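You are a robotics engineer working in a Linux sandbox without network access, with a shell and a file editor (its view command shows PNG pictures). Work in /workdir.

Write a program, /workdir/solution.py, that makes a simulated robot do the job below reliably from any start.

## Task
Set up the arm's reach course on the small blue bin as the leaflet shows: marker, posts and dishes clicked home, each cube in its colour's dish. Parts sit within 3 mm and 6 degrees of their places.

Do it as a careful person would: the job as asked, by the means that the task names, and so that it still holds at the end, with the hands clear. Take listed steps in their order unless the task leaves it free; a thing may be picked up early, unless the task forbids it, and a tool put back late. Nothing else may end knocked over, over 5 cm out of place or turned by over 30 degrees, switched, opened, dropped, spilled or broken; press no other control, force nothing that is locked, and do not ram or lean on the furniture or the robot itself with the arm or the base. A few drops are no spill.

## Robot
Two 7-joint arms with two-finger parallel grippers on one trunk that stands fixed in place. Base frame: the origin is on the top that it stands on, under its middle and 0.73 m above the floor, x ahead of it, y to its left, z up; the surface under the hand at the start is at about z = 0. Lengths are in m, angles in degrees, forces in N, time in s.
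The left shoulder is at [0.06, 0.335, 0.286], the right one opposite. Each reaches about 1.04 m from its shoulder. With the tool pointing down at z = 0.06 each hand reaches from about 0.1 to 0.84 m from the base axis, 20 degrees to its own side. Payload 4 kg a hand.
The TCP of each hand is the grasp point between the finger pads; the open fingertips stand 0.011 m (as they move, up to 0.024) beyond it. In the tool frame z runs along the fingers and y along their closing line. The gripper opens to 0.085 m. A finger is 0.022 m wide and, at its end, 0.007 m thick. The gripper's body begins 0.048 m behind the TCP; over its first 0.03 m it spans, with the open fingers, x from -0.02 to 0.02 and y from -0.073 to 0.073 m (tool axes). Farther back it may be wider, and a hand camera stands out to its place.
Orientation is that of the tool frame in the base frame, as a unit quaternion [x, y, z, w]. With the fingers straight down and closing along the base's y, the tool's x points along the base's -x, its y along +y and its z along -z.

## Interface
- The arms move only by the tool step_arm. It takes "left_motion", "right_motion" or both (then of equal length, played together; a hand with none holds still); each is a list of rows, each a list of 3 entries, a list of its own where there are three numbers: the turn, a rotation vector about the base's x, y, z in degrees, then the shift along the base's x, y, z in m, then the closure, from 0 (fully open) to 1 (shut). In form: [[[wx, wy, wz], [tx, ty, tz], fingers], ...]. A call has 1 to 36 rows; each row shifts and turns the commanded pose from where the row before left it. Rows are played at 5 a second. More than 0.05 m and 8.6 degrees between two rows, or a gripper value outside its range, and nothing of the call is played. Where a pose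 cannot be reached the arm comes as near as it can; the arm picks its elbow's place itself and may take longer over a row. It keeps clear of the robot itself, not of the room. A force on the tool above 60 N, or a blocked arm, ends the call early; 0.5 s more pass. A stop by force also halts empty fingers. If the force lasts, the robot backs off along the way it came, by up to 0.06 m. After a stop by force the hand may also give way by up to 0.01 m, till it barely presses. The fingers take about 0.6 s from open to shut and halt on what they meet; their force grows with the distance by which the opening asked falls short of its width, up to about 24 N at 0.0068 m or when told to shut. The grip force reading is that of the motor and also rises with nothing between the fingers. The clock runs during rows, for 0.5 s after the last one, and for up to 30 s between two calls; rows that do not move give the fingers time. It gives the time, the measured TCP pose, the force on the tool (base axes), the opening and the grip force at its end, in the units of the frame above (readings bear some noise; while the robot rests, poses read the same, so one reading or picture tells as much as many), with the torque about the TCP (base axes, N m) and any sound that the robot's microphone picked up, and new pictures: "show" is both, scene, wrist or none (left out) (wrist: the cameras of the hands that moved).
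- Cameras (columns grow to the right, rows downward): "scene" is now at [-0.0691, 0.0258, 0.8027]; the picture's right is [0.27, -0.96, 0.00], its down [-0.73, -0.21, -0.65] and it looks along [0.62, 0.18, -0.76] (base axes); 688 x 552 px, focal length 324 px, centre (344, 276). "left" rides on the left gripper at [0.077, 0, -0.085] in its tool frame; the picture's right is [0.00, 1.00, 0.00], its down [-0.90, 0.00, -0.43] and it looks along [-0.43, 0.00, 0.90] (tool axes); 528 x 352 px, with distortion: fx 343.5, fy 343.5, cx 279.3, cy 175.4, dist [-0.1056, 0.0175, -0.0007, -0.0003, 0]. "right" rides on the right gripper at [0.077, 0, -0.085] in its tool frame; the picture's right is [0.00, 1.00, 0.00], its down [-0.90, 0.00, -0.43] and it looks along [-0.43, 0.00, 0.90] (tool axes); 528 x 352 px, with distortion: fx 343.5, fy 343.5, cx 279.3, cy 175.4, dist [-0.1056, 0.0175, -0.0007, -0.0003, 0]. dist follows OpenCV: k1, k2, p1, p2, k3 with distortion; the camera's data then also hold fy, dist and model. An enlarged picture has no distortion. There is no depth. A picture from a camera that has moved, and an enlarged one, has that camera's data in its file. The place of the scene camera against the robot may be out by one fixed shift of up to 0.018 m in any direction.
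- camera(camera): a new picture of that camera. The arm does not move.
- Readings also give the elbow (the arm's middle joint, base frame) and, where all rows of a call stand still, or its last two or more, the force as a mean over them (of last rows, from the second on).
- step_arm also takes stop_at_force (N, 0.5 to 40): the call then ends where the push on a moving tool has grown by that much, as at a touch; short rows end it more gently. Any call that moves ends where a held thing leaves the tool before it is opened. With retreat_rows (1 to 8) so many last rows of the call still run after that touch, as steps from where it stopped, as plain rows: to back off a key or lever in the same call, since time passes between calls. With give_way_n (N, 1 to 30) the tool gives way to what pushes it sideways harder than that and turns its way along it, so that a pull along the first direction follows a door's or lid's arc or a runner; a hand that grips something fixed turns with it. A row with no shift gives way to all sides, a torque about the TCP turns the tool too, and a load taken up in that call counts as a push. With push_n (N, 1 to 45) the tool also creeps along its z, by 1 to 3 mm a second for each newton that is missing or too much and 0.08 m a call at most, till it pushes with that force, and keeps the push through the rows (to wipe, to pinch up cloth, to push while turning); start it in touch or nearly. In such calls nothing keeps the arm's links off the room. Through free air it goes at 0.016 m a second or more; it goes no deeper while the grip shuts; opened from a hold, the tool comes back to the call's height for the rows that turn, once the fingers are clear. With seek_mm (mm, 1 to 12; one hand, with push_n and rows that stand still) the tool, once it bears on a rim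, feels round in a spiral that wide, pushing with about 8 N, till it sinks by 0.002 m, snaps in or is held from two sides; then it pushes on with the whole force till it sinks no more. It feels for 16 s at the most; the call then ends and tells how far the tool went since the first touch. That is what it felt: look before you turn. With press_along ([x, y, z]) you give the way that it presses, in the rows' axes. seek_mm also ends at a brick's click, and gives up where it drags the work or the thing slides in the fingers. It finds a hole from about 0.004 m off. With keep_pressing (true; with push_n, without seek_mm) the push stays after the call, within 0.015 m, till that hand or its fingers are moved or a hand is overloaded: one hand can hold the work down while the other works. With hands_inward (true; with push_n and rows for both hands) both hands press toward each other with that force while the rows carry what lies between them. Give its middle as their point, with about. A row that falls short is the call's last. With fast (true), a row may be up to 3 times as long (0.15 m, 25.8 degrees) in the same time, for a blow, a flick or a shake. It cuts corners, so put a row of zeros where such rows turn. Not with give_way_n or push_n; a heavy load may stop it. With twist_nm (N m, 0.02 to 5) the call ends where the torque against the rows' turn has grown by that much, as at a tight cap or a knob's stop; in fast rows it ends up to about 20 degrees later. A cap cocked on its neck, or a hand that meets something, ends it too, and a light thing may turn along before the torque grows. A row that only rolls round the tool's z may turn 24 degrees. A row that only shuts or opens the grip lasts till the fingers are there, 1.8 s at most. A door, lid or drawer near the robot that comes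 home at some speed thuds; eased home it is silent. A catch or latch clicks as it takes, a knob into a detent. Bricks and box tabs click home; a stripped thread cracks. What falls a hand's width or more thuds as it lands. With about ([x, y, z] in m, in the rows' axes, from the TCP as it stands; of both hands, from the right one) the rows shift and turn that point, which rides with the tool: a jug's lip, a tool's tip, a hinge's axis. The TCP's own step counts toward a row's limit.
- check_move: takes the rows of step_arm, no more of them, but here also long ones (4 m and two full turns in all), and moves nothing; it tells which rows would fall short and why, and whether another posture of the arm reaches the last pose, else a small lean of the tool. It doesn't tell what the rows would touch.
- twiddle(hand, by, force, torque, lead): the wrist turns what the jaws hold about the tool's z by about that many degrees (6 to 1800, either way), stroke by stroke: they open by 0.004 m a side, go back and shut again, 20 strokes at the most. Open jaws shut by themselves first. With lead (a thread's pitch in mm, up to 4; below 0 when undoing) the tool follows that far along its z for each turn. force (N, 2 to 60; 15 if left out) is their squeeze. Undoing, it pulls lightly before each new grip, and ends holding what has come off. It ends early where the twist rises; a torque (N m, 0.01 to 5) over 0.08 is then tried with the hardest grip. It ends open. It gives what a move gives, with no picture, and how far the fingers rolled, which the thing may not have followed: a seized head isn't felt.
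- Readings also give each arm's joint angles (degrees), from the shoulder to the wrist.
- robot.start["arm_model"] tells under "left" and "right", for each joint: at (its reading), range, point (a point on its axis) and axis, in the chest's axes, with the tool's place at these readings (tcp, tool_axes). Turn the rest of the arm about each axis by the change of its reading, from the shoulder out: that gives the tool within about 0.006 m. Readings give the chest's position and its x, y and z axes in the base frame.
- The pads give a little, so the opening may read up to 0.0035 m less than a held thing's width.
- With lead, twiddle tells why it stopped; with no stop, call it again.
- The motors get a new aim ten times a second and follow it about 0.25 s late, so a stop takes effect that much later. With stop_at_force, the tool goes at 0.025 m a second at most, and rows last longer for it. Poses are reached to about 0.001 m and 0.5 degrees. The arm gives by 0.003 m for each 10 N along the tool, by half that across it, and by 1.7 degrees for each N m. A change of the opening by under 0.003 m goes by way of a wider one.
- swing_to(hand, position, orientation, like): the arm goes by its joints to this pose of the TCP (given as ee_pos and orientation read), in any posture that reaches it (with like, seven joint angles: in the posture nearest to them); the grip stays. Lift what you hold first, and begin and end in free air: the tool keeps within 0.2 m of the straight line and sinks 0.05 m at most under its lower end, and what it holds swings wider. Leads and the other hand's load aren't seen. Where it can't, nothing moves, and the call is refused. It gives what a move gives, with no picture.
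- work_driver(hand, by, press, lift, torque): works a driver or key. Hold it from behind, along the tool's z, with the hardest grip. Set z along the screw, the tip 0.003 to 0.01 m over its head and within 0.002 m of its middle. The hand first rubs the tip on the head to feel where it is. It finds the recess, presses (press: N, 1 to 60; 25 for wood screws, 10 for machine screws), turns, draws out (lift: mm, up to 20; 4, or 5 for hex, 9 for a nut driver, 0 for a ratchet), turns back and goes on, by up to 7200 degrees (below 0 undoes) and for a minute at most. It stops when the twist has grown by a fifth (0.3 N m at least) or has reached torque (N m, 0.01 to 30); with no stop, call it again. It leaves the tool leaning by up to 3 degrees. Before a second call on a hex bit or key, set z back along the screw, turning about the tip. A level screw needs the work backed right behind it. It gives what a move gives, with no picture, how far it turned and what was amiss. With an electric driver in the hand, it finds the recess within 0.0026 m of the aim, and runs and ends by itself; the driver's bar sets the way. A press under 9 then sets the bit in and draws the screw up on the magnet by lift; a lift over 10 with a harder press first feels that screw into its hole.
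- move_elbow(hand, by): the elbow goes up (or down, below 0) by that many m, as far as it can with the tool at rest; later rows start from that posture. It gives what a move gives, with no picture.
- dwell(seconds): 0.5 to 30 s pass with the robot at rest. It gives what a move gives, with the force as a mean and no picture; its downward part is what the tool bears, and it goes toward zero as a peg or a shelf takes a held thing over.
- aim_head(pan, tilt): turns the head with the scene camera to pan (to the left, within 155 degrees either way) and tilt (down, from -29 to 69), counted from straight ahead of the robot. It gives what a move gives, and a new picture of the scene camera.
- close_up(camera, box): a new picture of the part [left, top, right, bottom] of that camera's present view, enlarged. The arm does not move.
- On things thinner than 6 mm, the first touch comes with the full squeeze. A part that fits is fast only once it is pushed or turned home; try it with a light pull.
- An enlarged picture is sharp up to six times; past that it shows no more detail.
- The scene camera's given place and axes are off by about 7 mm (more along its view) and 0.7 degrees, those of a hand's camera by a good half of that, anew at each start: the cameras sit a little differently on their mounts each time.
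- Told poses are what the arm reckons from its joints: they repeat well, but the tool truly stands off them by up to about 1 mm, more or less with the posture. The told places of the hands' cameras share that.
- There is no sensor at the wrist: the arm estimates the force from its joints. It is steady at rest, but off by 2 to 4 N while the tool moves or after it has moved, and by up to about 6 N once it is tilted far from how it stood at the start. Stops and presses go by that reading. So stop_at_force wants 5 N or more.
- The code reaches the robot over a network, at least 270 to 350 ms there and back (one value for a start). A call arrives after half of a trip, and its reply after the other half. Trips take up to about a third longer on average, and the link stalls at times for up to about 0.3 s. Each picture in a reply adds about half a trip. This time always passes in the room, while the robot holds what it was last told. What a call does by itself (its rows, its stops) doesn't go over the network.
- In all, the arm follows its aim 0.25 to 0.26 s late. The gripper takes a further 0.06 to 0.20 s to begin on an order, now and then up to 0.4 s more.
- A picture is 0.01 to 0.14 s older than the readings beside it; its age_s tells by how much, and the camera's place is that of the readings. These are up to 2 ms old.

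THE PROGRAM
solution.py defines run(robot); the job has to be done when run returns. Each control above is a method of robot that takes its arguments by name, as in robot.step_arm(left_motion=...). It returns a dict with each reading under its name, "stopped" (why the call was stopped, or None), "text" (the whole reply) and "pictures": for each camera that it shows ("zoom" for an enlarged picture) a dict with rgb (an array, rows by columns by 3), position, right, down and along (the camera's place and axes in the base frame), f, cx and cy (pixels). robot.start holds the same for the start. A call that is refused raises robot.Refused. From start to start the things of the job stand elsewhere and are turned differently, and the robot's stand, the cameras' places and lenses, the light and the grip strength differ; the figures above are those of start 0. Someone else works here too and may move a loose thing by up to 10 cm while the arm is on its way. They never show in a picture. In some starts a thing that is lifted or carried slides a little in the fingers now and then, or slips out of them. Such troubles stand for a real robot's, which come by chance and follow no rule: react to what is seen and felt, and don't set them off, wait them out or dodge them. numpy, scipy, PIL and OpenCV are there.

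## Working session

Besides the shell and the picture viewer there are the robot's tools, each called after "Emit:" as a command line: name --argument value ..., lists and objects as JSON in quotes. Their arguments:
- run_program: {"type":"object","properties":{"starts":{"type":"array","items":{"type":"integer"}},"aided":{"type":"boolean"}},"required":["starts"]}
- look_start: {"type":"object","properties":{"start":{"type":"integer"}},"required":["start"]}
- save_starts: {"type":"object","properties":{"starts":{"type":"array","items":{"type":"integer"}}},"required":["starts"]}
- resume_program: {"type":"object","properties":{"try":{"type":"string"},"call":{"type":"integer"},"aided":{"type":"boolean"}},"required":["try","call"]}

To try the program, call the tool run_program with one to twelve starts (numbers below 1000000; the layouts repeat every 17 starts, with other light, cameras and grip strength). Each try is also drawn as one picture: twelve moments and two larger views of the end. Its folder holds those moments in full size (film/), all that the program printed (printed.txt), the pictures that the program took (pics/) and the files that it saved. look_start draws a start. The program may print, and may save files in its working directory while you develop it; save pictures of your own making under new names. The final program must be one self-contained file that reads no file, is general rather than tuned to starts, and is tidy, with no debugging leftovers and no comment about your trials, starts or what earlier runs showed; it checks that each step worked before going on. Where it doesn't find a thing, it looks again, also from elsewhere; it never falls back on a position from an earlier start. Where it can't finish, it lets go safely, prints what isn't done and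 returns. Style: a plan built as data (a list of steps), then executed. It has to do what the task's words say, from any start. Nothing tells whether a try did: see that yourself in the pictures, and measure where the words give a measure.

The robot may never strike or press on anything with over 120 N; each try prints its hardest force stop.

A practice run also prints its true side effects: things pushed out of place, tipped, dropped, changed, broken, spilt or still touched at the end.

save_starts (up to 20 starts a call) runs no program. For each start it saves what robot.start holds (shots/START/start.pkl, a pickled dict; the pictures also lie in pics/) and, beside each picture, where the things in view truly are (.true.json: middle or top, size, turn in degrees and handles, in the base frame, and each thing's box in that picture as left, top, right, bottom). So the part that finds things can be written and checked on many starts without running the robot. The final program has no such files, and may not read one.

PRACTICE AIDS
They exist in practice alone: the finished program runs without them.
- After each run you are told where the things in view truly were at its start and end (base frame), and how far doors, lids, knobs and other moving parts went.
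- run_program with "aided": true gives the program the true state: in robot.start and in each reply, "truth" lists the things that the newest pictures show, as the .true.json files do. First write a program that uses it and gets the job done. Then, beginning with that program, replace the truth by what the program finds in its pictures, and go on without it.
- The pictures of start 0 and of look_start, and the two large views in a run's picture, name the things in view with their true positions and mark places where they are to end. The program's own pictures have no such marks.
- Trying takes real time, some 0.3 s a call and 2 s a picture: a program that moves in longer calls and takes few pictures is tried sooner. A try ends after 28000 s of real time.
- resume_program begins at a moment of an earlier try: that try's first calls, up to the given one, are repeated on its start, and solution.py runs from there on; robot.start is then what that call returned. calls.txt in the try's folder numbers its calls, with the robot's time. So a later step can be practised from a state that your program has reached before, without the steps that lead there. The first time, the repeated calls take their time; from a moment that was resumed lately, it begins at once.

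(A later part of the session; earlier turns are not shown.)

```bash
cd /workdir && cat src/30_plan.py src/40_move.py
```

```text
# ---------------------------------------------------------------- planning

class Arm:
    """One arm's kinematics, from the model that the robot tells, and the mount of its camera."""

    def __init__(self, start, side):
        model = start["arm_model"][side]
        axes, origin = np.array(start["chest axes"]).T, np.array(start["chest position"])
        self.side = side
        self.mount = None
        self.casts = []
        self.told = np.radians(model["at"])
        self.limits = np.radians(model["range"]).T
        self.points = np.array(model["point"]) @ axes.T + origin
        self.axes = unit(np.array(model["axis"]) @ axes.T)
        self.tool = make_pose(Rotation.from_matrix(axes @ np.array(model["tool_axes"]).T).as_matrix(),
                              axes @ model["tcp"] + origin)
        tool, points, axes = (values[0] for values in self.forward(np.zeros((1, 7))))
        self.signs = np.sign(axes[:, 1] + axes[:, 2])
        self.stretched = tool[:3, :3]
        self.shoulder = np.append(points[0, :2], points[1, 2])
        self.upper, self.fore, self.hand = np.diff([*points[1::2, 2], tool[2, 3]])
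        outward = np.sign(self.shoulder[1])
        self.parking = make_pose(turn("z", np.radians(-120 * outward)) @ TOOL_DOWN, (0.24, 0.62 * outward, 0.40))

    def forward(self, joints):
        """Tool poses, points on the joints and the joints' axes for rows of joint angles."""
        rotation, shift = np.tile(np.eye(3), (len(joints), 1, 1)), np.zeros((len(joints), 3))
        points, axes = [], []
        for point, axis, angle in zip(self.points, self.axes, (joints - self.told).T):
            points.append(rotation @ point + shift)
            axes.append(rotation @ axis)
            rotation = rotation @ Rotation.from_rotvec(angle[:, None] * axis).as_matrix()
            shift = points[-1] - rotation @ point
        return make_pose(rotation, shift) @ self.tool, np.stack(points, 1), np.stack(axes, 1)

    def inverse(self, tools):
        """Joint angles with the elbow up for rows of tool poses, and the room (radians) left to the limits."""
        aims = tools[:, :3, 3].copy()
        for _ in range(3):
            reach = aims - self.hand * tools[:, :3, 2] - self.shoulder
            bend = np.arccos(np.clip(((reach ** 2).sum(1) - self.upper ** 2 - self.fore ** 2)
                                     / (2 * self.upper * self.fore), -1, 1))
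            pan = np.arctan2(reach[:, 1], reach[:, 0])
            lift = (np.arctan2(np.hypot(reach[:, 0], reach[:, 1]), reach[:, 2])
                    - np.arctan2(self.fore * np.sin(bend), self.upper + self.fore * np.cos(bend)))
            wrist = (turn("z", pan) @ turn("y", lift + bend)).swapaxes(1, 2) @ tools[:, :3, :3] @ self.stretched.T
            pitch = np.arccos(np.clip(wrist[:, 2, 2], -1, 1))
            joints = self.signs * np.stack([pan, lift, 0 * pan, bend, np.arctan2(wrist[:, 1, 2], wrist[:, 0, 2]),
                                            pitch, np.arctan2(wrist[:, 2, 1], -wrist[:, 2, 0])], 1)
            misses = tools[:, :3, 3] - self.forward(joints)[0][:, :3, 3]
            aims += misses
        room = np.minimum(joints - self.limits[0], self.limits[1] - joints).min(1)
        room = np.minimum.reduce([room, pitch - np.radians(12), bend - np.radians(12)])
        return joints, np.where(np.linalg.norm(misses, axis=1) < 0.008, room, -1)

    def balls(self, joints, hand, tools=None):
        """Centres (a set for each row of joints) and radii of the hand's balls, then of the arm's."""
        found, points, _ = self.forward(joints)
        shoulder, elbow, wrist = (points[:, None, k] for k in (1, 3, 5))
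        shares = np.linspace(0.4, 1, 5)[:, None], np.linspace(0.15, 1, 7)[:, None]
        centres = [to_world(found if tools is None else tools, hand[:, :3]),
                   shoulder + shares[0] * (elbow - shoulder), elbow + shares[1] * (wrist - elbow)]
        return np.concatenate(centres, 1), np.concatenate([hand[:, 3], [0.05] * 4, [0.07], [0.05] * 6, [0.06]])


def finger_reach(opening):
    """How far the fingertips stand beyond the TCP."""
    return np.sqrt(0.057 ** 2 - (opening / 2 - 0.0051) ** 2) - 0.032


def both_sides(balls):
    balls = np.array(balls, float)
    return np.concatenate([balls, balls[balls[:, 1] > 0] * (1, -1, 1, 1)])


def finger_balls(opening):
    """Balls (x, y, z, radius in the tool frame) that cover the fingers."""
    half, tip = opening / 2, finger_reach(opening)
    pads = [(x, half + 0.0035, tip - back, 0.0037) for x in (-0.0075, 0, 0.0075) for back in (0.0035, 0.015, 0.028)]
    return both_sides(pads + [(0, half + 0.008, tip - back, 0.007) for back in (0.014, 0.027)])


def body_balls(opening):
    """Balls that cover the rest of the hand and its cameras."""
    half, tip = opening / 2, finger_reach(opening)
    links = [(x, half + 0.008, tip - 0.044, 0.011) for x in (-0.006, 0.006)]
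    links += list(np.linspace((0, half + 0.024, tip - 0.05, 0.012), (0, 0.060, -0.08, 0.014), 4))
    palm = [(0, 0.015, -0.068, 0.021), (0, 0.025, -0.09, 0.022), (-0.042, 0, -0.095, 0.019), (-0.042, 0, -0.112, 0.019)]
    stem = [(0, 0, z, 0.043) for z in np.linspace(-0.125, -0.265, 5)]
    cameras = [(0.081, 0, -0.098, 0.024), (0.055, 0, -0.112, 0.012), (0.062, 0, -0.155, 0.023), (0.062, 0.03, -0.155, 0.023)]
    return both_sides(links + palm + stem + cameras)


def hand_hulls(opening):
    """Sets of corners (tool frame) around the pads, knuckles and links, which the hand's camera can't see past."""
    half, tip = opening / 2, finger_reach(opening)
    pad = [(half + out, tip - back) for out in (0, 0.008) for back in (0.0005, 0.038)]
    knuckle = [(half + out, tip - back) for out, back in ((0.007, 0.012), (0.016, 0.019), (0.021, 0.04), (0.002, 0.038),
                                                          (0.001, 0.06), (0.02, 0.06))]
    link = [(half + 0.010, tip - 0.042), (half + 0.028, tip - 0.042), (0.075, -0.075), (half + 0.005, tip - 0.07)]
    return [np.array([(x, side * y, z) for x in (-FINGER_HALF, FINGER_HALF) for y, z in corners])
            for corners in (pad, knuckle, link) for side in (-1, 1)]


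def load_balls(part, grip):
    """Small balls on a held part; grip is its pose in the tool frame."""
    points = to_world(grip, part.shape.edges(np.array([1.0, 0, 0]))[0][::3])
    return np.concatenate([points, np.full(points.shape[:-1] + (1,), 0.002)], -1)


def clearance(obstacles, centres, radii, fingers=0):
    """The least gap beyond the margins for each set of balls, and the same but for fingers near a floor."""
    least = roomy = np.full(centres.shape[:-2], np.inf)
    for item in obstacles:
        gaps = item.shape.distance(to_local(item.pose, centres)) - radii - item.margin
        least = np.minimum(least, gaps.min(-1))
        roomy = np.minimum(roomy, gaps[..., fingers * item.floor:].min(-1))
    return least, roomy


def find_route(arm, obstacles, hand, start, goal, barred):
    """Postures that lead clear of everything from start to goal, or None. Barred lists (from, to) pairs."""
    ends = np.array([start, goal])
    tools = arm.forward(ends)[0]
    slack = clearance(obstacles, *arm.balls(ends, hand))[0] - 0.002

    def clear(first, second):
        joints = np.linspace(first, second, int(3 + np.abs(second - first).sum() / 0.03))
        away = cdist(arm.forward(joints)[0][:, :3, 3], tools[:, :3, 3])
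        wanted = np.minimum((slack + 0.2 * away).min(1), 0.02)
        return ((clearance(obstacles, *arm.balls(joints, hand))[0] >= wanted).all()
                and not any(np.abs(np.array(pair) - [first, second]).max() < 0.05 for pair in barred))

    random = np.random.default_rng(len(barred))
    raised, room = arm.inverse(np.concatenate([shifted(tools, UP * height) for height in (0.04, 0.08, 0.15, 0.25)]))
    between = np.linspace(start, goal, 7)
    lifted = [between - np.eye(7)[1] * angle for angle in (0.15, 0.3, 0.5)]
    scattered = np.repeat(lifted[1], 12, 0) + random.normal(0, 0.3, (84, 7))
    nodes = np.clip(np.concatenate([raised[room > 0.05], *lifted, scattered]), *(arm.limits + [[0.05], [-0.05]]))
    nodes = np.concatenate([ends, nodes[clearance(obstacles, *arm.balls(nodes, hand))[0] > 0]])
    places = arm.forward(nodes)[0][:, :3, 3]
    lengths = 0.3 + cdist(nodes, nodes, "chebyshev") + 0.15 * cdist(nodes, nodes, "cityblock") + 3 * cdist(places, places)
    checked = {}
    while len(checked) < 600:
        before = dijkstra(lengths, indices=0, return_predecessors=True)[1]
        if before[1] < 0:
            break
        route = [1]
        while route[0] != 0:
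            route.insert(0, before[route[0]])
        for leg in zip(route, route[1:]):
            checked[leg] = checked.get(leg) or clear(*nodes[list(leg)])
            if not checked[leg]:
                lengths[leg] = np.inf
                break
        else:
            return nodes[route]
    return None


def approach(tools):
    """The way out from tool poses: straight up by LIFT, then back along the fingers to the hover pose."""
    up = LIFT * np.array([0, 0.5, 1, 1, 1, 1])[:, None]
    back = BACK / 3 * np.array([0, 0, 0, 1, 2, 3])[:, None]
    tools = tools[..., None, :, :]
    return shifted(tools, up * UP - back * tools[..., :3, 2])


def serving_costs(arm, world, part, tools, grips, spare, leeway=0.0):
    """How awkward it is to take or leave the part at each tool pose; infinite where it can't be done."""
    ways = approach(tools)
    count = ways.shape[1]
    joints, room = arm.inverse(ways.reshape(-1, 4, 4))
    joints, room = joints.reshape(-1, count, 7), room.reshape(-1, count).min(1)
    usable = (room > 0.06 - 25 * leeway) & (np.ptp(joints, axis=1).max(1) < 0.9) & (tilt_of(tools) > 170 - STEEPEST)
    costs = np.full(len(tools), np.inf)
    if usable.any():
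        ways, grips, obstacles = ways[usable], grips[usable], world.obstacles(without=part)
        fingers = np.concatenate([finger_balls(part.width), finger_balls(part.width + spare)])
        hand = np.concatenate([fingers, body_balls(part.width + spare)])
        balls = arm.balls(joints[usable].reshape(-1, 7), hand, ways.reshape(-1, 4, 4))
        least, roomy = (gaps.reshape(-1, count).min(1) for gaps in clearance(obstacles, *balls, len(fingers)))
        load = to_world(ways[:, 2:] @ grips[:, None], load_balls(part, np.eye(4))[:, :3])
        carried = clearance(obstacles, load, 0.001)[0].min(1)
        middles = to_world(ways[:, 0] @ grips, part.shape.middle[None])[:, 0]
        blind = sum(hidden(obstacles, middles, to_world(ways[:, k], CAMERA_PLACE[None])[:, 0]) for k in (2, -1))
        costs[usable] = np.where((least > -leeway) & (carried > -leeway),
                                 2.5 * ramp(roomy, 0.018, 0) ** 2 + ramp(carried, 0.008, 0) + 2.0 * blind
                                 + ramp(room[usable], 0.35, 0.06), np.inf)
    return costs, joints[:, -1]


def spun(part, pose):
    """The poses that look the same as this one and keep the y axis, along which the fingers close, level."""
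    poses = pose @ make_pose(turn("z", part.shape.spins))
    return poses[np.abs(poses[:, 2, 1]) < 0.3]


# Pick and place are tool poses; grip is the part's pose in the tool frame.
Move = namedtuple("Move", "cost arm pick grip spare place")


def pick_options(arm, world, part, pose, joints, style):
    """For each lean of the tool against the part, the best way to take it in a style."""
    shape, reach, opening = part.shape, finger_reach(part.width), part.width + style.spare
    leans = np.radians(np.arange(-180, 180, 10))
    rotations = turn("z", np.radians(style.twist)) @ TOOL_DOWN @ turn("y", leans) @ turn("x", np.radians(style.roll))
    lowest = {"dish": 0.005, "cube": 0.011}.get(part.kind, max(PEG + 0.004, shape.height - 0.046))
    heights = np.where(np.cos(leans) > 0.2, lowest + 0.010 * np.cos(leans) + FINGER_HALF * np.abs(np.sin(leans)),
                       shape.middle[2])
    bases = spun(part, pose)
    tools = bases[:, None] @ make_pose(rotations, heights[:, None] * UP - (reach - 0.010) * rotations[:, :, 2])
    corners = [(x, side * opening / 2, reach) for x in (-FINGER_HALF, FINGER_HALF) for side in (-1, 1)]
    short = world.floor(to_world(pose, shape.middle)) + 0.002 - to_world(tools, corners)[..., 2].min(-1)
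    tools = shifted(tools, np.maximum(short, style.higher)[..., None] * UP)
    grips = np.linalg.inv(tools) @ bases[:, None]

    axis = to_world(grips, np.linspace(shape.low, shape.high, 40)[:, None] * UP)
    padded = (np.abs(axis[..., 0]) < FINGER_HALF) & (axis[..., 2] < reach) & (axis[..., 2] > reach - 0.037)
    contact = padded.mean(-1) * (shape.high - shape.low) / min(shape.high - shape.low, 0.016)
    hand = np.concatenate([finger_balls(opening) + (0, 0, 0, 0.005), body_balls(opening)])
    free = (shape.distance(to_world(np.linalg.inv(grips), hand[:, :3])) - hand[:, 3]).min(-1)
    costs = (2 * ramp(contact, 1, 0.5) + 8 * np.abs(bases[:, None, 2, 1]) + 1.2 * (leans - 0.1) ** 2
             + 0.8 * np.radians(180 - tilt_of(tools)) ** 2 + 200 * style.higher + 0.06 * np.hypot(style.twist, style.roll))
    tried = (contact > 0.5) & (free > -0.003) & (tilt_of(tools) > 179 - STEEPEST)
    costs[~tried] = np.inf
    if tried.any():
        serving, postures = serving_costs(arm, world, part, tools[tried], grips[tried], style.spare)
        costs[tried] += serving + 0.25 * np.abs(postures - joints).max(1) + 0.1 * np.abs(postures[:, 6])
    return [Move(costs[best, k], arm, tools[best, k], grips[best, k], style.spare, None)
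            for k, best in enumerate(costs.argmin(0)) if costs[best, k] < np.inf]


def place_options(move, world, part, goals):
    """The move, completed for each of the goals that it can serve. The cheapest come first."""
    tools = goals @ np.linalg.inv(move.grip)
    costs, postures = serving_costs(move.arm, world, part, tools, np.broadcast_to(move.grip, tools.shape), LET_GO)
    costs += 0.2 * np.abs(postures - move.arm.inverse(move.pick[None])[0]).max(1)
    return [move._replace(cost=move.cost + costs[k], place=tools[k]) for k in np.argsort(costs) if costs[k] < np.inf]


def direct_move(picks, world, part):
    """The cheapest of the picks that can take the part straight to its place, or None."""
    best = None
    for pick in picks:
        if best is not None and pick.cost > best.cost:
            break
        for move in place_options(pick, world, part, spun(part, world.landing(part)))[:1]:
            best = move if best is None or move.cost < best.cost else best
    return best


def side_moves(picks, world, part):
    """Moves that set the part down on a free spot of the table, as upright as possible. A dish on edge falls on its hub."""
    cells = table_cells(world)
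    cells = cells[Delaunay(np.array(world.table_spots)[:, :2]).find_simplex(cells[:, :2]) >= 0]
    room = gap([item for item in world.obstacles(without=part) if item is not TABLE], cells + 0.015 * UP)
    costs = 3 * ramp(room, 0.10, 0.04) + 4 * np.linalg.norm(cells - part.middle, axis=1)
    spots = []
    for k in np.argsort(costs):
        if room[k] > 0.04 and len(spots) < 4 and all(np.linalg.norm(cells[k] - other) > 0.07 for other in spots):
            spots.append(cells[k])
    tilts = np.radians({"cube": [0], "dish": [0, 40, -40, 70, -70]}.get(part.kind, [0, 90, -90]))
    rotations = [turn("z", yaw) @ turn("y", tilt) for yaw in np.radians(np.arange(0, 360, 30)) for tilt in tilts]
    goals = np.reshape([resting_pose(part.shape, rotation, cell) for cell in spots for rotation in rotations], (-1, 4, 4))
    moves = [move for pick in picks[:12] if spots for move in place_options(pick, world, part, goals)[:4]]
    return sorted(moves, key=lambda move: move.cost + tilt_of(move.place @ move.grip) / 30)


def can_carry(move, world, part):
    """Whether there is a route for the held part from the pick to the place."""
    hand = np.concatenate([finger_balls(part.width), body_balls(part.width), load_balls(part, move.grip)])
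    ends = move.arm.inverse(approach(np.array([move.pick, move.place]))[:, -1])[0]
    return find_route(move.arm, world.obstacles(without=part) + [LOW_AIR], hand, *ends, []) is not None


def table_cells(world):
    """Points 3 cm apart on what is level around the plate."""
    x, y = np.mgrid[-0.6:0.6:0.03, -0.6:0.6:0.03].reshape(2, -1)
    cells = to_world(world.plate, np.column_stack([x, y, 0 * x])[np.hypot(x, y) < 0.6])
    cells[:, 2] = world.floor(cells)
    return cells


def best_view(arm, world, hand, joints, target, distance, points, weights, earlier=()):
    """The tool pose whose camera looks at target and sees the most weight of the points, or None.

    It keeps to small moves, or, with earlier views given, to turns unlike theirs.
    """
    sides = [(0, 0)] + list(itertools.product(np.radians(np.arange(0, 360, 45)), np.radians([18, 36])))
    rolls = turn("z", np.radians(np.arange(0, 360, 30)))
    obstacles, covers = world.obstacles(), world.fixtures()
    best, best_worth = None, 0
    for bearing, lean in sides:
        rotations = turn("z", bearing) @ turn("y", lean) @ TOOL_DOWN @ rolls @ turn("x", np.radians(-7))
        eye = target + distance * turn("z", bearing) @ turn("y", lean) @ UP
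        tools = make_pose(rotations, eye) @ np.linalg.inv(make_pose(CAMERA_AXES, CAMERA_PLACE))
        postures, room = arm.inverse(tools)
        usable = (room > 0.1) & (clearance(obstacles, *arm.balls(postures, hand, tools))[0] > 0.015)
        if not usable.any():
            continue
        x, y, depth = np.moveaxis((points - eye) @ rotations, -1, 0)
        shown = (np.abs(x) < 0.68 * depth) & (np.abs(y) < 0.45 * depth) & ((y < 0.17 * depth) | (np.abs(x) < 0.28 * depth))
        seen = (shown & (depth < 0.6) & ~hidden(covers, points, eye)) @ weights / weights.sum()
        worth = seen * (1 - 0.3 * lean) * (1 - 0.06 * np.abs(postures - joints).max(1))
        if len(earlier):
            alike = np.einsum("nij,mij->nm", tools[:, :3, :3], np.array(earlier)[:, :3, :3]).max(1)
            worth = seen * (0.2 + np.arccos(np.clip((alike - 1) / 2, 0, 1)))
        if (worth * usable).max() > best_worth:
            best, best_worth = tools[(worth * usable).argmax()], (worth * usable).max()
    return best

# ---------------------------------------------------------------- moving

class Hands:
    """Works one arm at a time while the other is parked, and knows what the fingers hold."""

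    def __init__(self, robot, world):
        self.robot, self.world = robot, world
        self.state = robot.start
        self.arms = [Arm(robot.start, side) for side in ("left", "right")]
        world.arm_bases = [Obstacle(Round((0, 0.34, 0.05)), make_pose(place=(*arm.shoulder[:2], 0)), 0.008, False)
                           for arm in self.arms]
        self.closure = 0.0
        self.held = None
        self.grip = None

    def call(self, control, **arguments):
        reply = getattr(self.robot, control)(**arguments)
        self.state = {**self.state, "heard": None, "stopped": None, **reply}
        part, heard = self.held, str(self.state["heard"])
        if part is not None and ("snap" in heard or "pop" in heard):
            part.seated = heard.rfind("snap") > heard.rfind("pop")
        if part is not None and self.opening < part.width - 0.0085:
            self.held = None
            part.lose(self.tool @ self.grip)
            raise Setback(f"the {part.name} slipped out of the fingers")
        return reply

    def joints(self, arm=None):
        return np.radians(self.state[f"{(arm or self.arm).side}_joint angles"])

    @property
    def tool(self):
        rotation = Rotation.from_quat(self.state[f"{self.arm.side}_orientation"])
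        return make_pose(rotation.as_matrix(), self.state[f"{self.arm.side}_ee_pos"])

    @property
    def opening(self):
        return min(self.state[f"{self.arm.side}_grip_width"], FULL_OPENING)

    def balls(self):
        """The balls of the hand and of what it holds."""
        load = [] if self.held is None else [load_balls(self.held, self.grip)]
        return np.concatenate([finger_balls(self.opening), body_balls(self.opening), *load])

    def mind(self, arm, parked=False):
        """Makes the arm other than this one an obstacle: as it stands, or as it would when parked."""
        other, = (each for each in self.arms if each is not arm)
        joints = other.inverse(other.parking[None])[0] if parked else self.joints(other)[None]
        centres, radii = other.balls(joints, body_balls(FULL_OPENING)[::2])
        self.world.idle_arm = Obstacle(Balls(centres[0], radii), np.eye(4), 0.02, False)

    def select(self, arm):
        self.mind(arm)
        self.arm = arm
        self.closure = 1 - self.opening / FULL_OPENING

    def park(self):
        if np.linalg.norm(self.tool[:3, 3] - self.arm.parking[:3, 3]) > 0.02:
            self.travel(self.arm.parking)

    def step(self, rows, **options):
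        return self.call("step_arm", **{f"{self.arm.side}_motion": rows}, **options)

    def still(self, count=1):
        return [[[0, 0, 0], [0, 0, 0], self.closure]] * count

    def set_opening(self, opening):
        self.closure = float(np.clip(1 - opening / FULL_OPENING, 0, 1))
        self.step(self.still())

    def glide(self, *targets, touch=None, pace=0.015):
        """Goes in straight lines through the targets. With touch (N) it tells whether that force stopped it."""
        rows, start = [], self.tool
        for target in targets:
            spin = Rotation.from_matrix(target[:3, :3] @ start[:3, :3].T).as_rotvec(degrees=True)
            shift = target[:3, 3] - start[:3, 3]
            count = int(max(np.linalg.norm(shift) / pace, np.linalg.norm(spin) / 4)) + 1
            rows += [[(spin / count).tolist(), (shift / count).tolist(), self.closure]] * count
            start = target
        self.step(rows[:36], **({"stop_at_force": touch} if touch else {}))
        return bool(self.state["stopped"])

    def reach(self, *targets, touch=None):
        """Like glide, where nothing should be in the way."""
        self.glide(*targets, touch=touch)
        if np.linalg.norm(self.tool[:3, 3] - targets[-1][:3, 3]) > 0.005:
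            raise Setback("the hand was stopped on its way")

    def push(self, target, force):
        """Goes slowly for a target beyond a touch till the force is reached, and leaves no load behind."""
        if not self.glide(target, touch=force, pace=0.002 if force > FEEL else 0.001):
            self.step([[[0, 0, 0], (self.tool - target)[:3, 3].tolist(), self.closure]])

    def withdraw(self):
        """Goes up and back to the hover pose."""
        self.glide(*approach(self.tool)[[2, -1]])

    def travel(self, target):
        """Swings to a pose in free air, around what is in the way."""
        goal, barred = self.arm.inverse(target[None])[0][0], []
        while len(barred) < 6:
            route = find_route(self.arm, self.world.obstacles(without=self.held) + [LOW_AIR], self.balls(),
                               self.joints(), goal, barred)
            if route is None:
                break
            try:
                for leg in zip(route, route[1:]):
                    for joints in np.linspace(*leg, int(np.abs(leg[1] - leg[0]).max() / 1.8) + 2)[1:]:
                        self.swing(target if np.allclose(joints, goal) else self.arm.forward(joints[None])[0][0], joints)
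                return
            except self.robot.Refused:
                barred.append(leg)
        raise Setback("the arm found no way")

    def swing(self, pose, joints):
        self.call("swing_to", hand=self.arm.side, position=pose[:3, 3].tolist(),
                  orientation=Rotation.from_matrix(pose[:3, :3]).as_quat().tolist(), like=np.degrees(joints).tolist())
        if np.linalg.norm(self.tool[:3, 3] - pose[:3, 3]) > 0.02:
            raise Setback("the arm was stopped on its way")

    def look(self):
        picture = self.call("camera", camera=self.arm.side)["pictures"][self.arm.side]
        self.arm.casts.append(grey_balance(picture["rgb"]))
        view = View(picture, np.zeros(6) if self.arm.mount is None else self.arm.mount, np.median(self.arm.casts, 0))
        for corners in hand_hulls(self.opening):
            view.cover(to_world(self.tool, corners))
        return view

    def look_at(self, target, distance, points, weights=None, earlier=()):
        """Goes to a good view of the points around target and takes it; None where there is none."""
        weights = np.ones(len(points)) if weights is None else weights
        pose = best_view(self.arm, self.world, self.balls(), self.joints(), target, distance, points, weights, earlier)
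        if pose is None:
            return None
        self.travel(pose)
        return self.look()
```

```bash
cd /workdir && sed -n '318,400p' src/10_head.py; sed -n '1,215p' src/50_job.py
```

```text
    def fixtures(self, without=None):
        """The obstacles that stay where they are: the robot's stand, the bin, the leaflet and the course so far."""
        found = STAND + self.arm_bases
        if self.leaflet is not None:
            found.append(Obstacle(Easel, self.leaflet, 0.008, False))
        if self.plate is not None:
            foot = shifted(self.plate, -UP * self.plate[2, 3])
            found.append(Obstacle(Block(*PLATE_HALF, self.plate[2, 3]), foot, 0.001, True))
            found.append(Obstacle(Tub, foot, 0.001, False))
        for part in [self.holder] + [part for part in self.parts.values() if part.home]:
            if part.pose is not None and part is not without:
                carries = part is self.holder or (without is not None and part is without.base)
                found.append(Obstacle(part.shape, part.pose, 0.001 if carries else 0.002, carries))
        return found

    def things(self, without=None):
        """The fixtures and the loose parts."""
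        return self.fixtures(without) + [Obstacle(part.shape, part.pose, 0.002, False) for part in self.parts.values()
                                         if part.pose is not None and not part.home and part is not without]

    def obstacles(self, without=None):
        """All that the working arm has to keep clear of."""
        return [UNSEEN if self.stay_high else TABLE, self.idle_arm] + self.things(without)

    def floor(self, points):
        """The height of what lies under the points."""
        points = np.asarray(points, float)
        height = np.zeros(points.shape[:-1])
        tiers = [(self.holder.pose, self.holder.shape.half[:2], HOLDER_TOP),
                 (self.plate, BIN_HALF, LID_FLOOR), (self.plate, PLATE_HALF, PLATE_TOP)]
        for pose, half, top in tiers:
            if pose is not None:
                height = np.where((np.abs(to_local(pose, points)[..., :2]) < half).all(-1), top, height)
        return height


def gap(obstacles, points):
    return np.minimum.reduce([item.shape.distance(to_local(item.pose, points)) for item in obstacles])


def hidden(obstacles, points, eye, depth=0.001):
    """Whether an obstacle stands between each of the points and the eye."""
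    steps = np.concatenate([np.arange(0.0005, 0.03, 0.004), np.arange(0.03, 0.35, 0.009)])
    steps = np.minimum(steps, np.linalg.norm(eye - points, axis=-1)[..., None])
    lines = points[..., None, :] + steps[..., None] * unit(eye - points)[..., None, :]
    return (gap(obstacles, lines) < -depth).any(-1)


# ---------------------------------------------------------------- the job

class Job:
    """Carries out the steps of the plan."""

    def __init__(self, robot):
        self.world = World(build_kit())
        self.hands = Hands(robot, self.world)

    # Getting to know the table

    def find_bin(self):
        """Finds the plate with the head camera, parking the arms where they are in the way."""
        hands = self.hands
        aims = [None] + [(pan, tilt) for tilt in (50, 66) for pan in (15, 55, -25, -65)]
        for parked, tries in ((hands.arms[1], aims[:1]), (hands.arms[0], aims)):
            hands.select(parked)
            hands.park()
            for aim in tries:
                reply = hands.call("aim_head", pan=aim[0], tilt=aim[1]) if aim else hands.call("camera", camera="scene")
                self.world.plate = self.plate_in_scene(View(reply["pictures"]["scene"]))
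                if self.world.plate is not None:
                    hands.select(hands.arms[0])
                    return
        raise Setback("the peg plate was not found")

    def plate_in_scene(self, view):
        blue = blur(np.float32(likeness(view.hsv, BLUE)), 0.08 * view.focal)
        for pixel in peaks(blue, 0.15 * view.focal, 0.08, 4):
            near = view.on_level(pixel, PLATE_TOP)
            half = np.minimum(np.array([0.30, 0.24]) * view.scale(near), view.size / 2)
            middle = np.clip(pixel, half, view.size - half)
            if np.hypot(*near[:2]) < 1.2:
                box = [int(edge) for edge in (*middle - half, *middle + half)]
                zoom = self.hands.call("close_up", camera="scene", box=box)["pictures"]["zoom"]
                plate = find_plate(View(zoom, cast=view.cast), near)
                if plate is not None:
                    return plate
        return None

    def find_leaflet(self):
        """Finds the leaflet's stand, the one tall thing near the bin. Till then the hand stays above its height."""
        world = self.world
        self.use(min(self.hands.arms, key=lambda arm: np.linalg.norm(arm.shoulder - world.plate[:3, 3])), False)
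        spread = np.array([[x, y, 0] for x in (-0.2, -0.1, 0, 0.1, 0.2) for y in (-0.08, 0, 0.08)])
        best_pose, best_score = None, 1.2
        for tried, bearing in enumerate(np.radians([0, 25, -25, 90, -90, 180])):
            if best_score > 2 or (best_pose is not None and tried >= 3):
                break
            frame = world.plate @ make_pose(turn("z", bearing)) @ make_pose(place=(0, 0.38, -0.02))
            view = self.hands.look_at(frame[:3, 3], 0.48, to_world(frame, spread))
            pose, score = (None, 0) if view is None else find_leaflet(view)
            if score > best_score:
                best_pose, best_score = pose, score
        world.leaflet, world.stay_high = best_pose, False

    def use(self, arm, calibrated=True):
        """Changes to an arm. Its camera is measured against the plate's holes before its first work."""
        if arm is not self.hands.arm:
            self.hands.park()
            self.hands.select(arm)
        if calibrated and arm.mount is None:
            self.calibrate()

    def calibrate(self):
        sightings, tools = [], []
        for distance in (0.36, 0.27, 0.22, 0.30, 0.24, 0.28, 0.33):
            view = self.view_plate(distance, tools)
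            tools.append(self.hands.tool)
            holes, pixels = match_holes(view, self.world.plate)
            if len(holes) >= 6:
                sightings.append((view, holes, pixels))
            if len(sightings) >= 4:
                plate, mount, misfit = adjust(sightings, self.world.plate, np.zeros(6))
                if misfit < 0.6:
                    self.hands.arm.mount = mount
                    self.world.move_plate(plate)
                    return
                sightings.pop(0)
        raise Setback("the hand camera could not be measured against the plate")

    def view_plate(self, distance, earlier=()):
        """Takes a view of the whole plate and finds the plate in it anew."""
        plate = self.world.plate
        points = to_world(plate, np.concatenate([HOLES, [[x, STRIPE_ROW, 0] for x in (-0.05, 0, 0.05)]]) + 0.003 * UP)
        view = self.hands.look_at(plate[:3, 3], distance, points, earlier=earlier)
        if view is None:
            raise Setback("the hand camera cannot be brought over the plate")
        found = find_plate(view, plate[:3, 3]) if distance > 0.3 else None
        if found is not None:
            self.world.move_plate(found)
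        return view

    def check_plate(self, view):
        """Brings the plate's pose up to date from the holes in a view. The fewer they are, the less it may change."""
        holes, pixels = match_holes(view, self.world.plate)
        if len(holes) < 2:
            return False
        plate, _, misfit = adjust([(view, holes, pixels)], self.world.plate)
        change = np.linalg.norm(to_world(plate, holes) - to_world(self.world.plate, holes), axis=1).mean()
        if misfit > 1 or change > 0.002 * len(holes):
            return False
        self.world.move_plate(plate)
        return True

    def find_parts(self):
        world = self.world
        self.use(self.hands.arm)
        self.search([world.holder, *world.parts.values()], world.plate[:3, 3], 0.38, 10)
        corners = [(x * 0.08, y * 0.14, 0) for x in (-1, 1) for y in (-1, 1)]
        world.table_spots += [*to_world(world.plate, corners), *(arm.shoulder for arm in self.hands.arms)]

    def search(self, wanted, centre, spread, views):
        """Looks around a centre, each time where most is still unseen, till the wanted parts are found."""
        world, hands = self.world, self.hands
        cells = table_cells(world) + 0.012 * UP
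        weights = np.exp(-(np.linalg.norm((cells - centre)[:, :2], axis=1) / spread) ** 2)
        weights *= gap(world.fixtures(), cells) > 0.005
        if len(wanted) > 1:
            weights *= cells[:, 2] < LID_FLOOR
        neighbours = ramp(cdist(cells, cells), 0.17, 0.08)
        for _ in range(3 * views):
            if views == 0 or all(part.score > SURE for part in wanted):
                break
            best = (neighbours @ weights).argmax()
            near = np.linalg.norm(cells - cells[best], axis=1) < 0.3
            view = hands.look_at(cells[best], 0.38, cells[near], weights[near])
            weights *= 1 - 0.5 * neighbours[best]
            if view is not None:
                views -= 1
                self.notice(view)
                shown = (view.shows(view.project(cells), 15) & (np.linalg.norm(cells - view.eye, axis=1) < 0.6)
                         & ~hidden(world.fixtures(), cells, view.eye))
                weights[shown] *= 0.04

    def notice(self, view, target=None):
        """Brings the loose parts up to date with a view. Where two claim one spot, the better fit has it."""
        world = self.world
        loose = [part for part in (world.holder, *world.parts.values()) if not part.home]
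        for part in loose:
            if part.score > 0 and np.linalg.norm(part.middle - view.eye) < 0.55:
                self.track(view, part, 0.55 if part is target else 0.85)
            if part.score < (0.9 if target is None else SURE) and not part.seated:
                seen = spot(view, world, part, world.fixtures(without=part))
                if seen.score > max(part.score + 0.03, FOUND):
                    part.pose, part.score = seen.pose, seen.score
        placed = sorted((part for part in world.parts.values() if part.pose is not None),
                        key=lambda part: part.score + part.seated)
        for worse, better in itertools.combinations(placed, 2):
            if worse.pose is not None and not worse.seated and (worse.overlaps(better) or better.overlaps(worse)):
                worse.pose, worse.score = None, 0.0
        world.table_spots += [part.middle for part in placed if part.score > SURE]

    def track(self, view, part, plain):
        """Measures a known part anew. It counts as gone if it isn't there though that share of it is in plain view."""
        obstacles = self.world.things(without=part)
        share = visible_share(view, part, part.pose, obstacles)
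        if share < plain - 0.15:
            return
        seen = seated_fit(view, self.world, part, obstacles) if part.seated else follow(view, part, obstacles)
        if seen.score > FOLLOWED:
            part.pose, part.score = seen.pose, max(part.score, seen.score * seen.alone, FOLLOWED)
        elif share > plain:
            part.lose(part.pose, still_in_the_way=part.score > SURE)

    def locate(self, part):
        """Looks for a part whose pose isn't known: first where it was last, then farther around."""
        if part.score == 0 and part.last_place is not None:
            self.search([part], part.last_place, 0.15, 3)
        for arm in sorted(self.hands.arms, key=lambda arm: arm is not self.hands.arm):
            if part.score == 0:
                self.use(arm)
                self.search([part], self.world.plate[:3, 3], 0.45, 10)
        if part.score == 0:
            part.ruled_out.clear()
            raise Setback(f"the {part.name} was not found")

    # Putting a part in its place

    def install(self, part):
        """Puts a part in its place. If it ends off the middle of its tolerance, it is gripped again and set right."""
        if part.home:
            return
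        if part.base is not None and not part.base.home:
            raise Setback(f"the {part.base.name} is not in its place")
        for allowed in (0.6 * TOLERANCE, 0.8 * TOLERANCE, TOLERANCE):
            self.take(part)
            self.seat(part)
            if self.check(part, self.hands.look(), allowed):
                return
        raise Setback(f"the {part.name} is not home")

    def take(self, part):
        """Gets the part into a grip that fits its place, setting it down on the way where that is needed."""
        for _ in range(4):
            move = self.fetch(part)
            if move.place is None:
                return
            self.set_down(part, move.place)
        raise Setback(f"the {part.name} could not be taken so that it fits")

    def choose_move(self, part):
        """The best way to take the part. It has a place only where the part first has to be set down elsewhere."""
        world = self.world
        move = direct_move(self.picks(part, part.pose, SQUARE_STYLES), world, part)
        if move is not None:
            return move._replace(place=None)
        styles = [style for style in SQUARE_STYLES + SKEW_STYLES if part.kind == "cube" or style.twist == 0]
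        moves = side_moves(self.picks(part, part.pose, styles), world, part)
        moves = [move for move in moves[:30] if can_carry(move, world, part)]
        for move in moves[:12]:
            if direct_move(self.picks(part, move.place @ move.grip, SQUARE_STYLES[:1]), world, part) is not None:
                return move
        if not moves:
```

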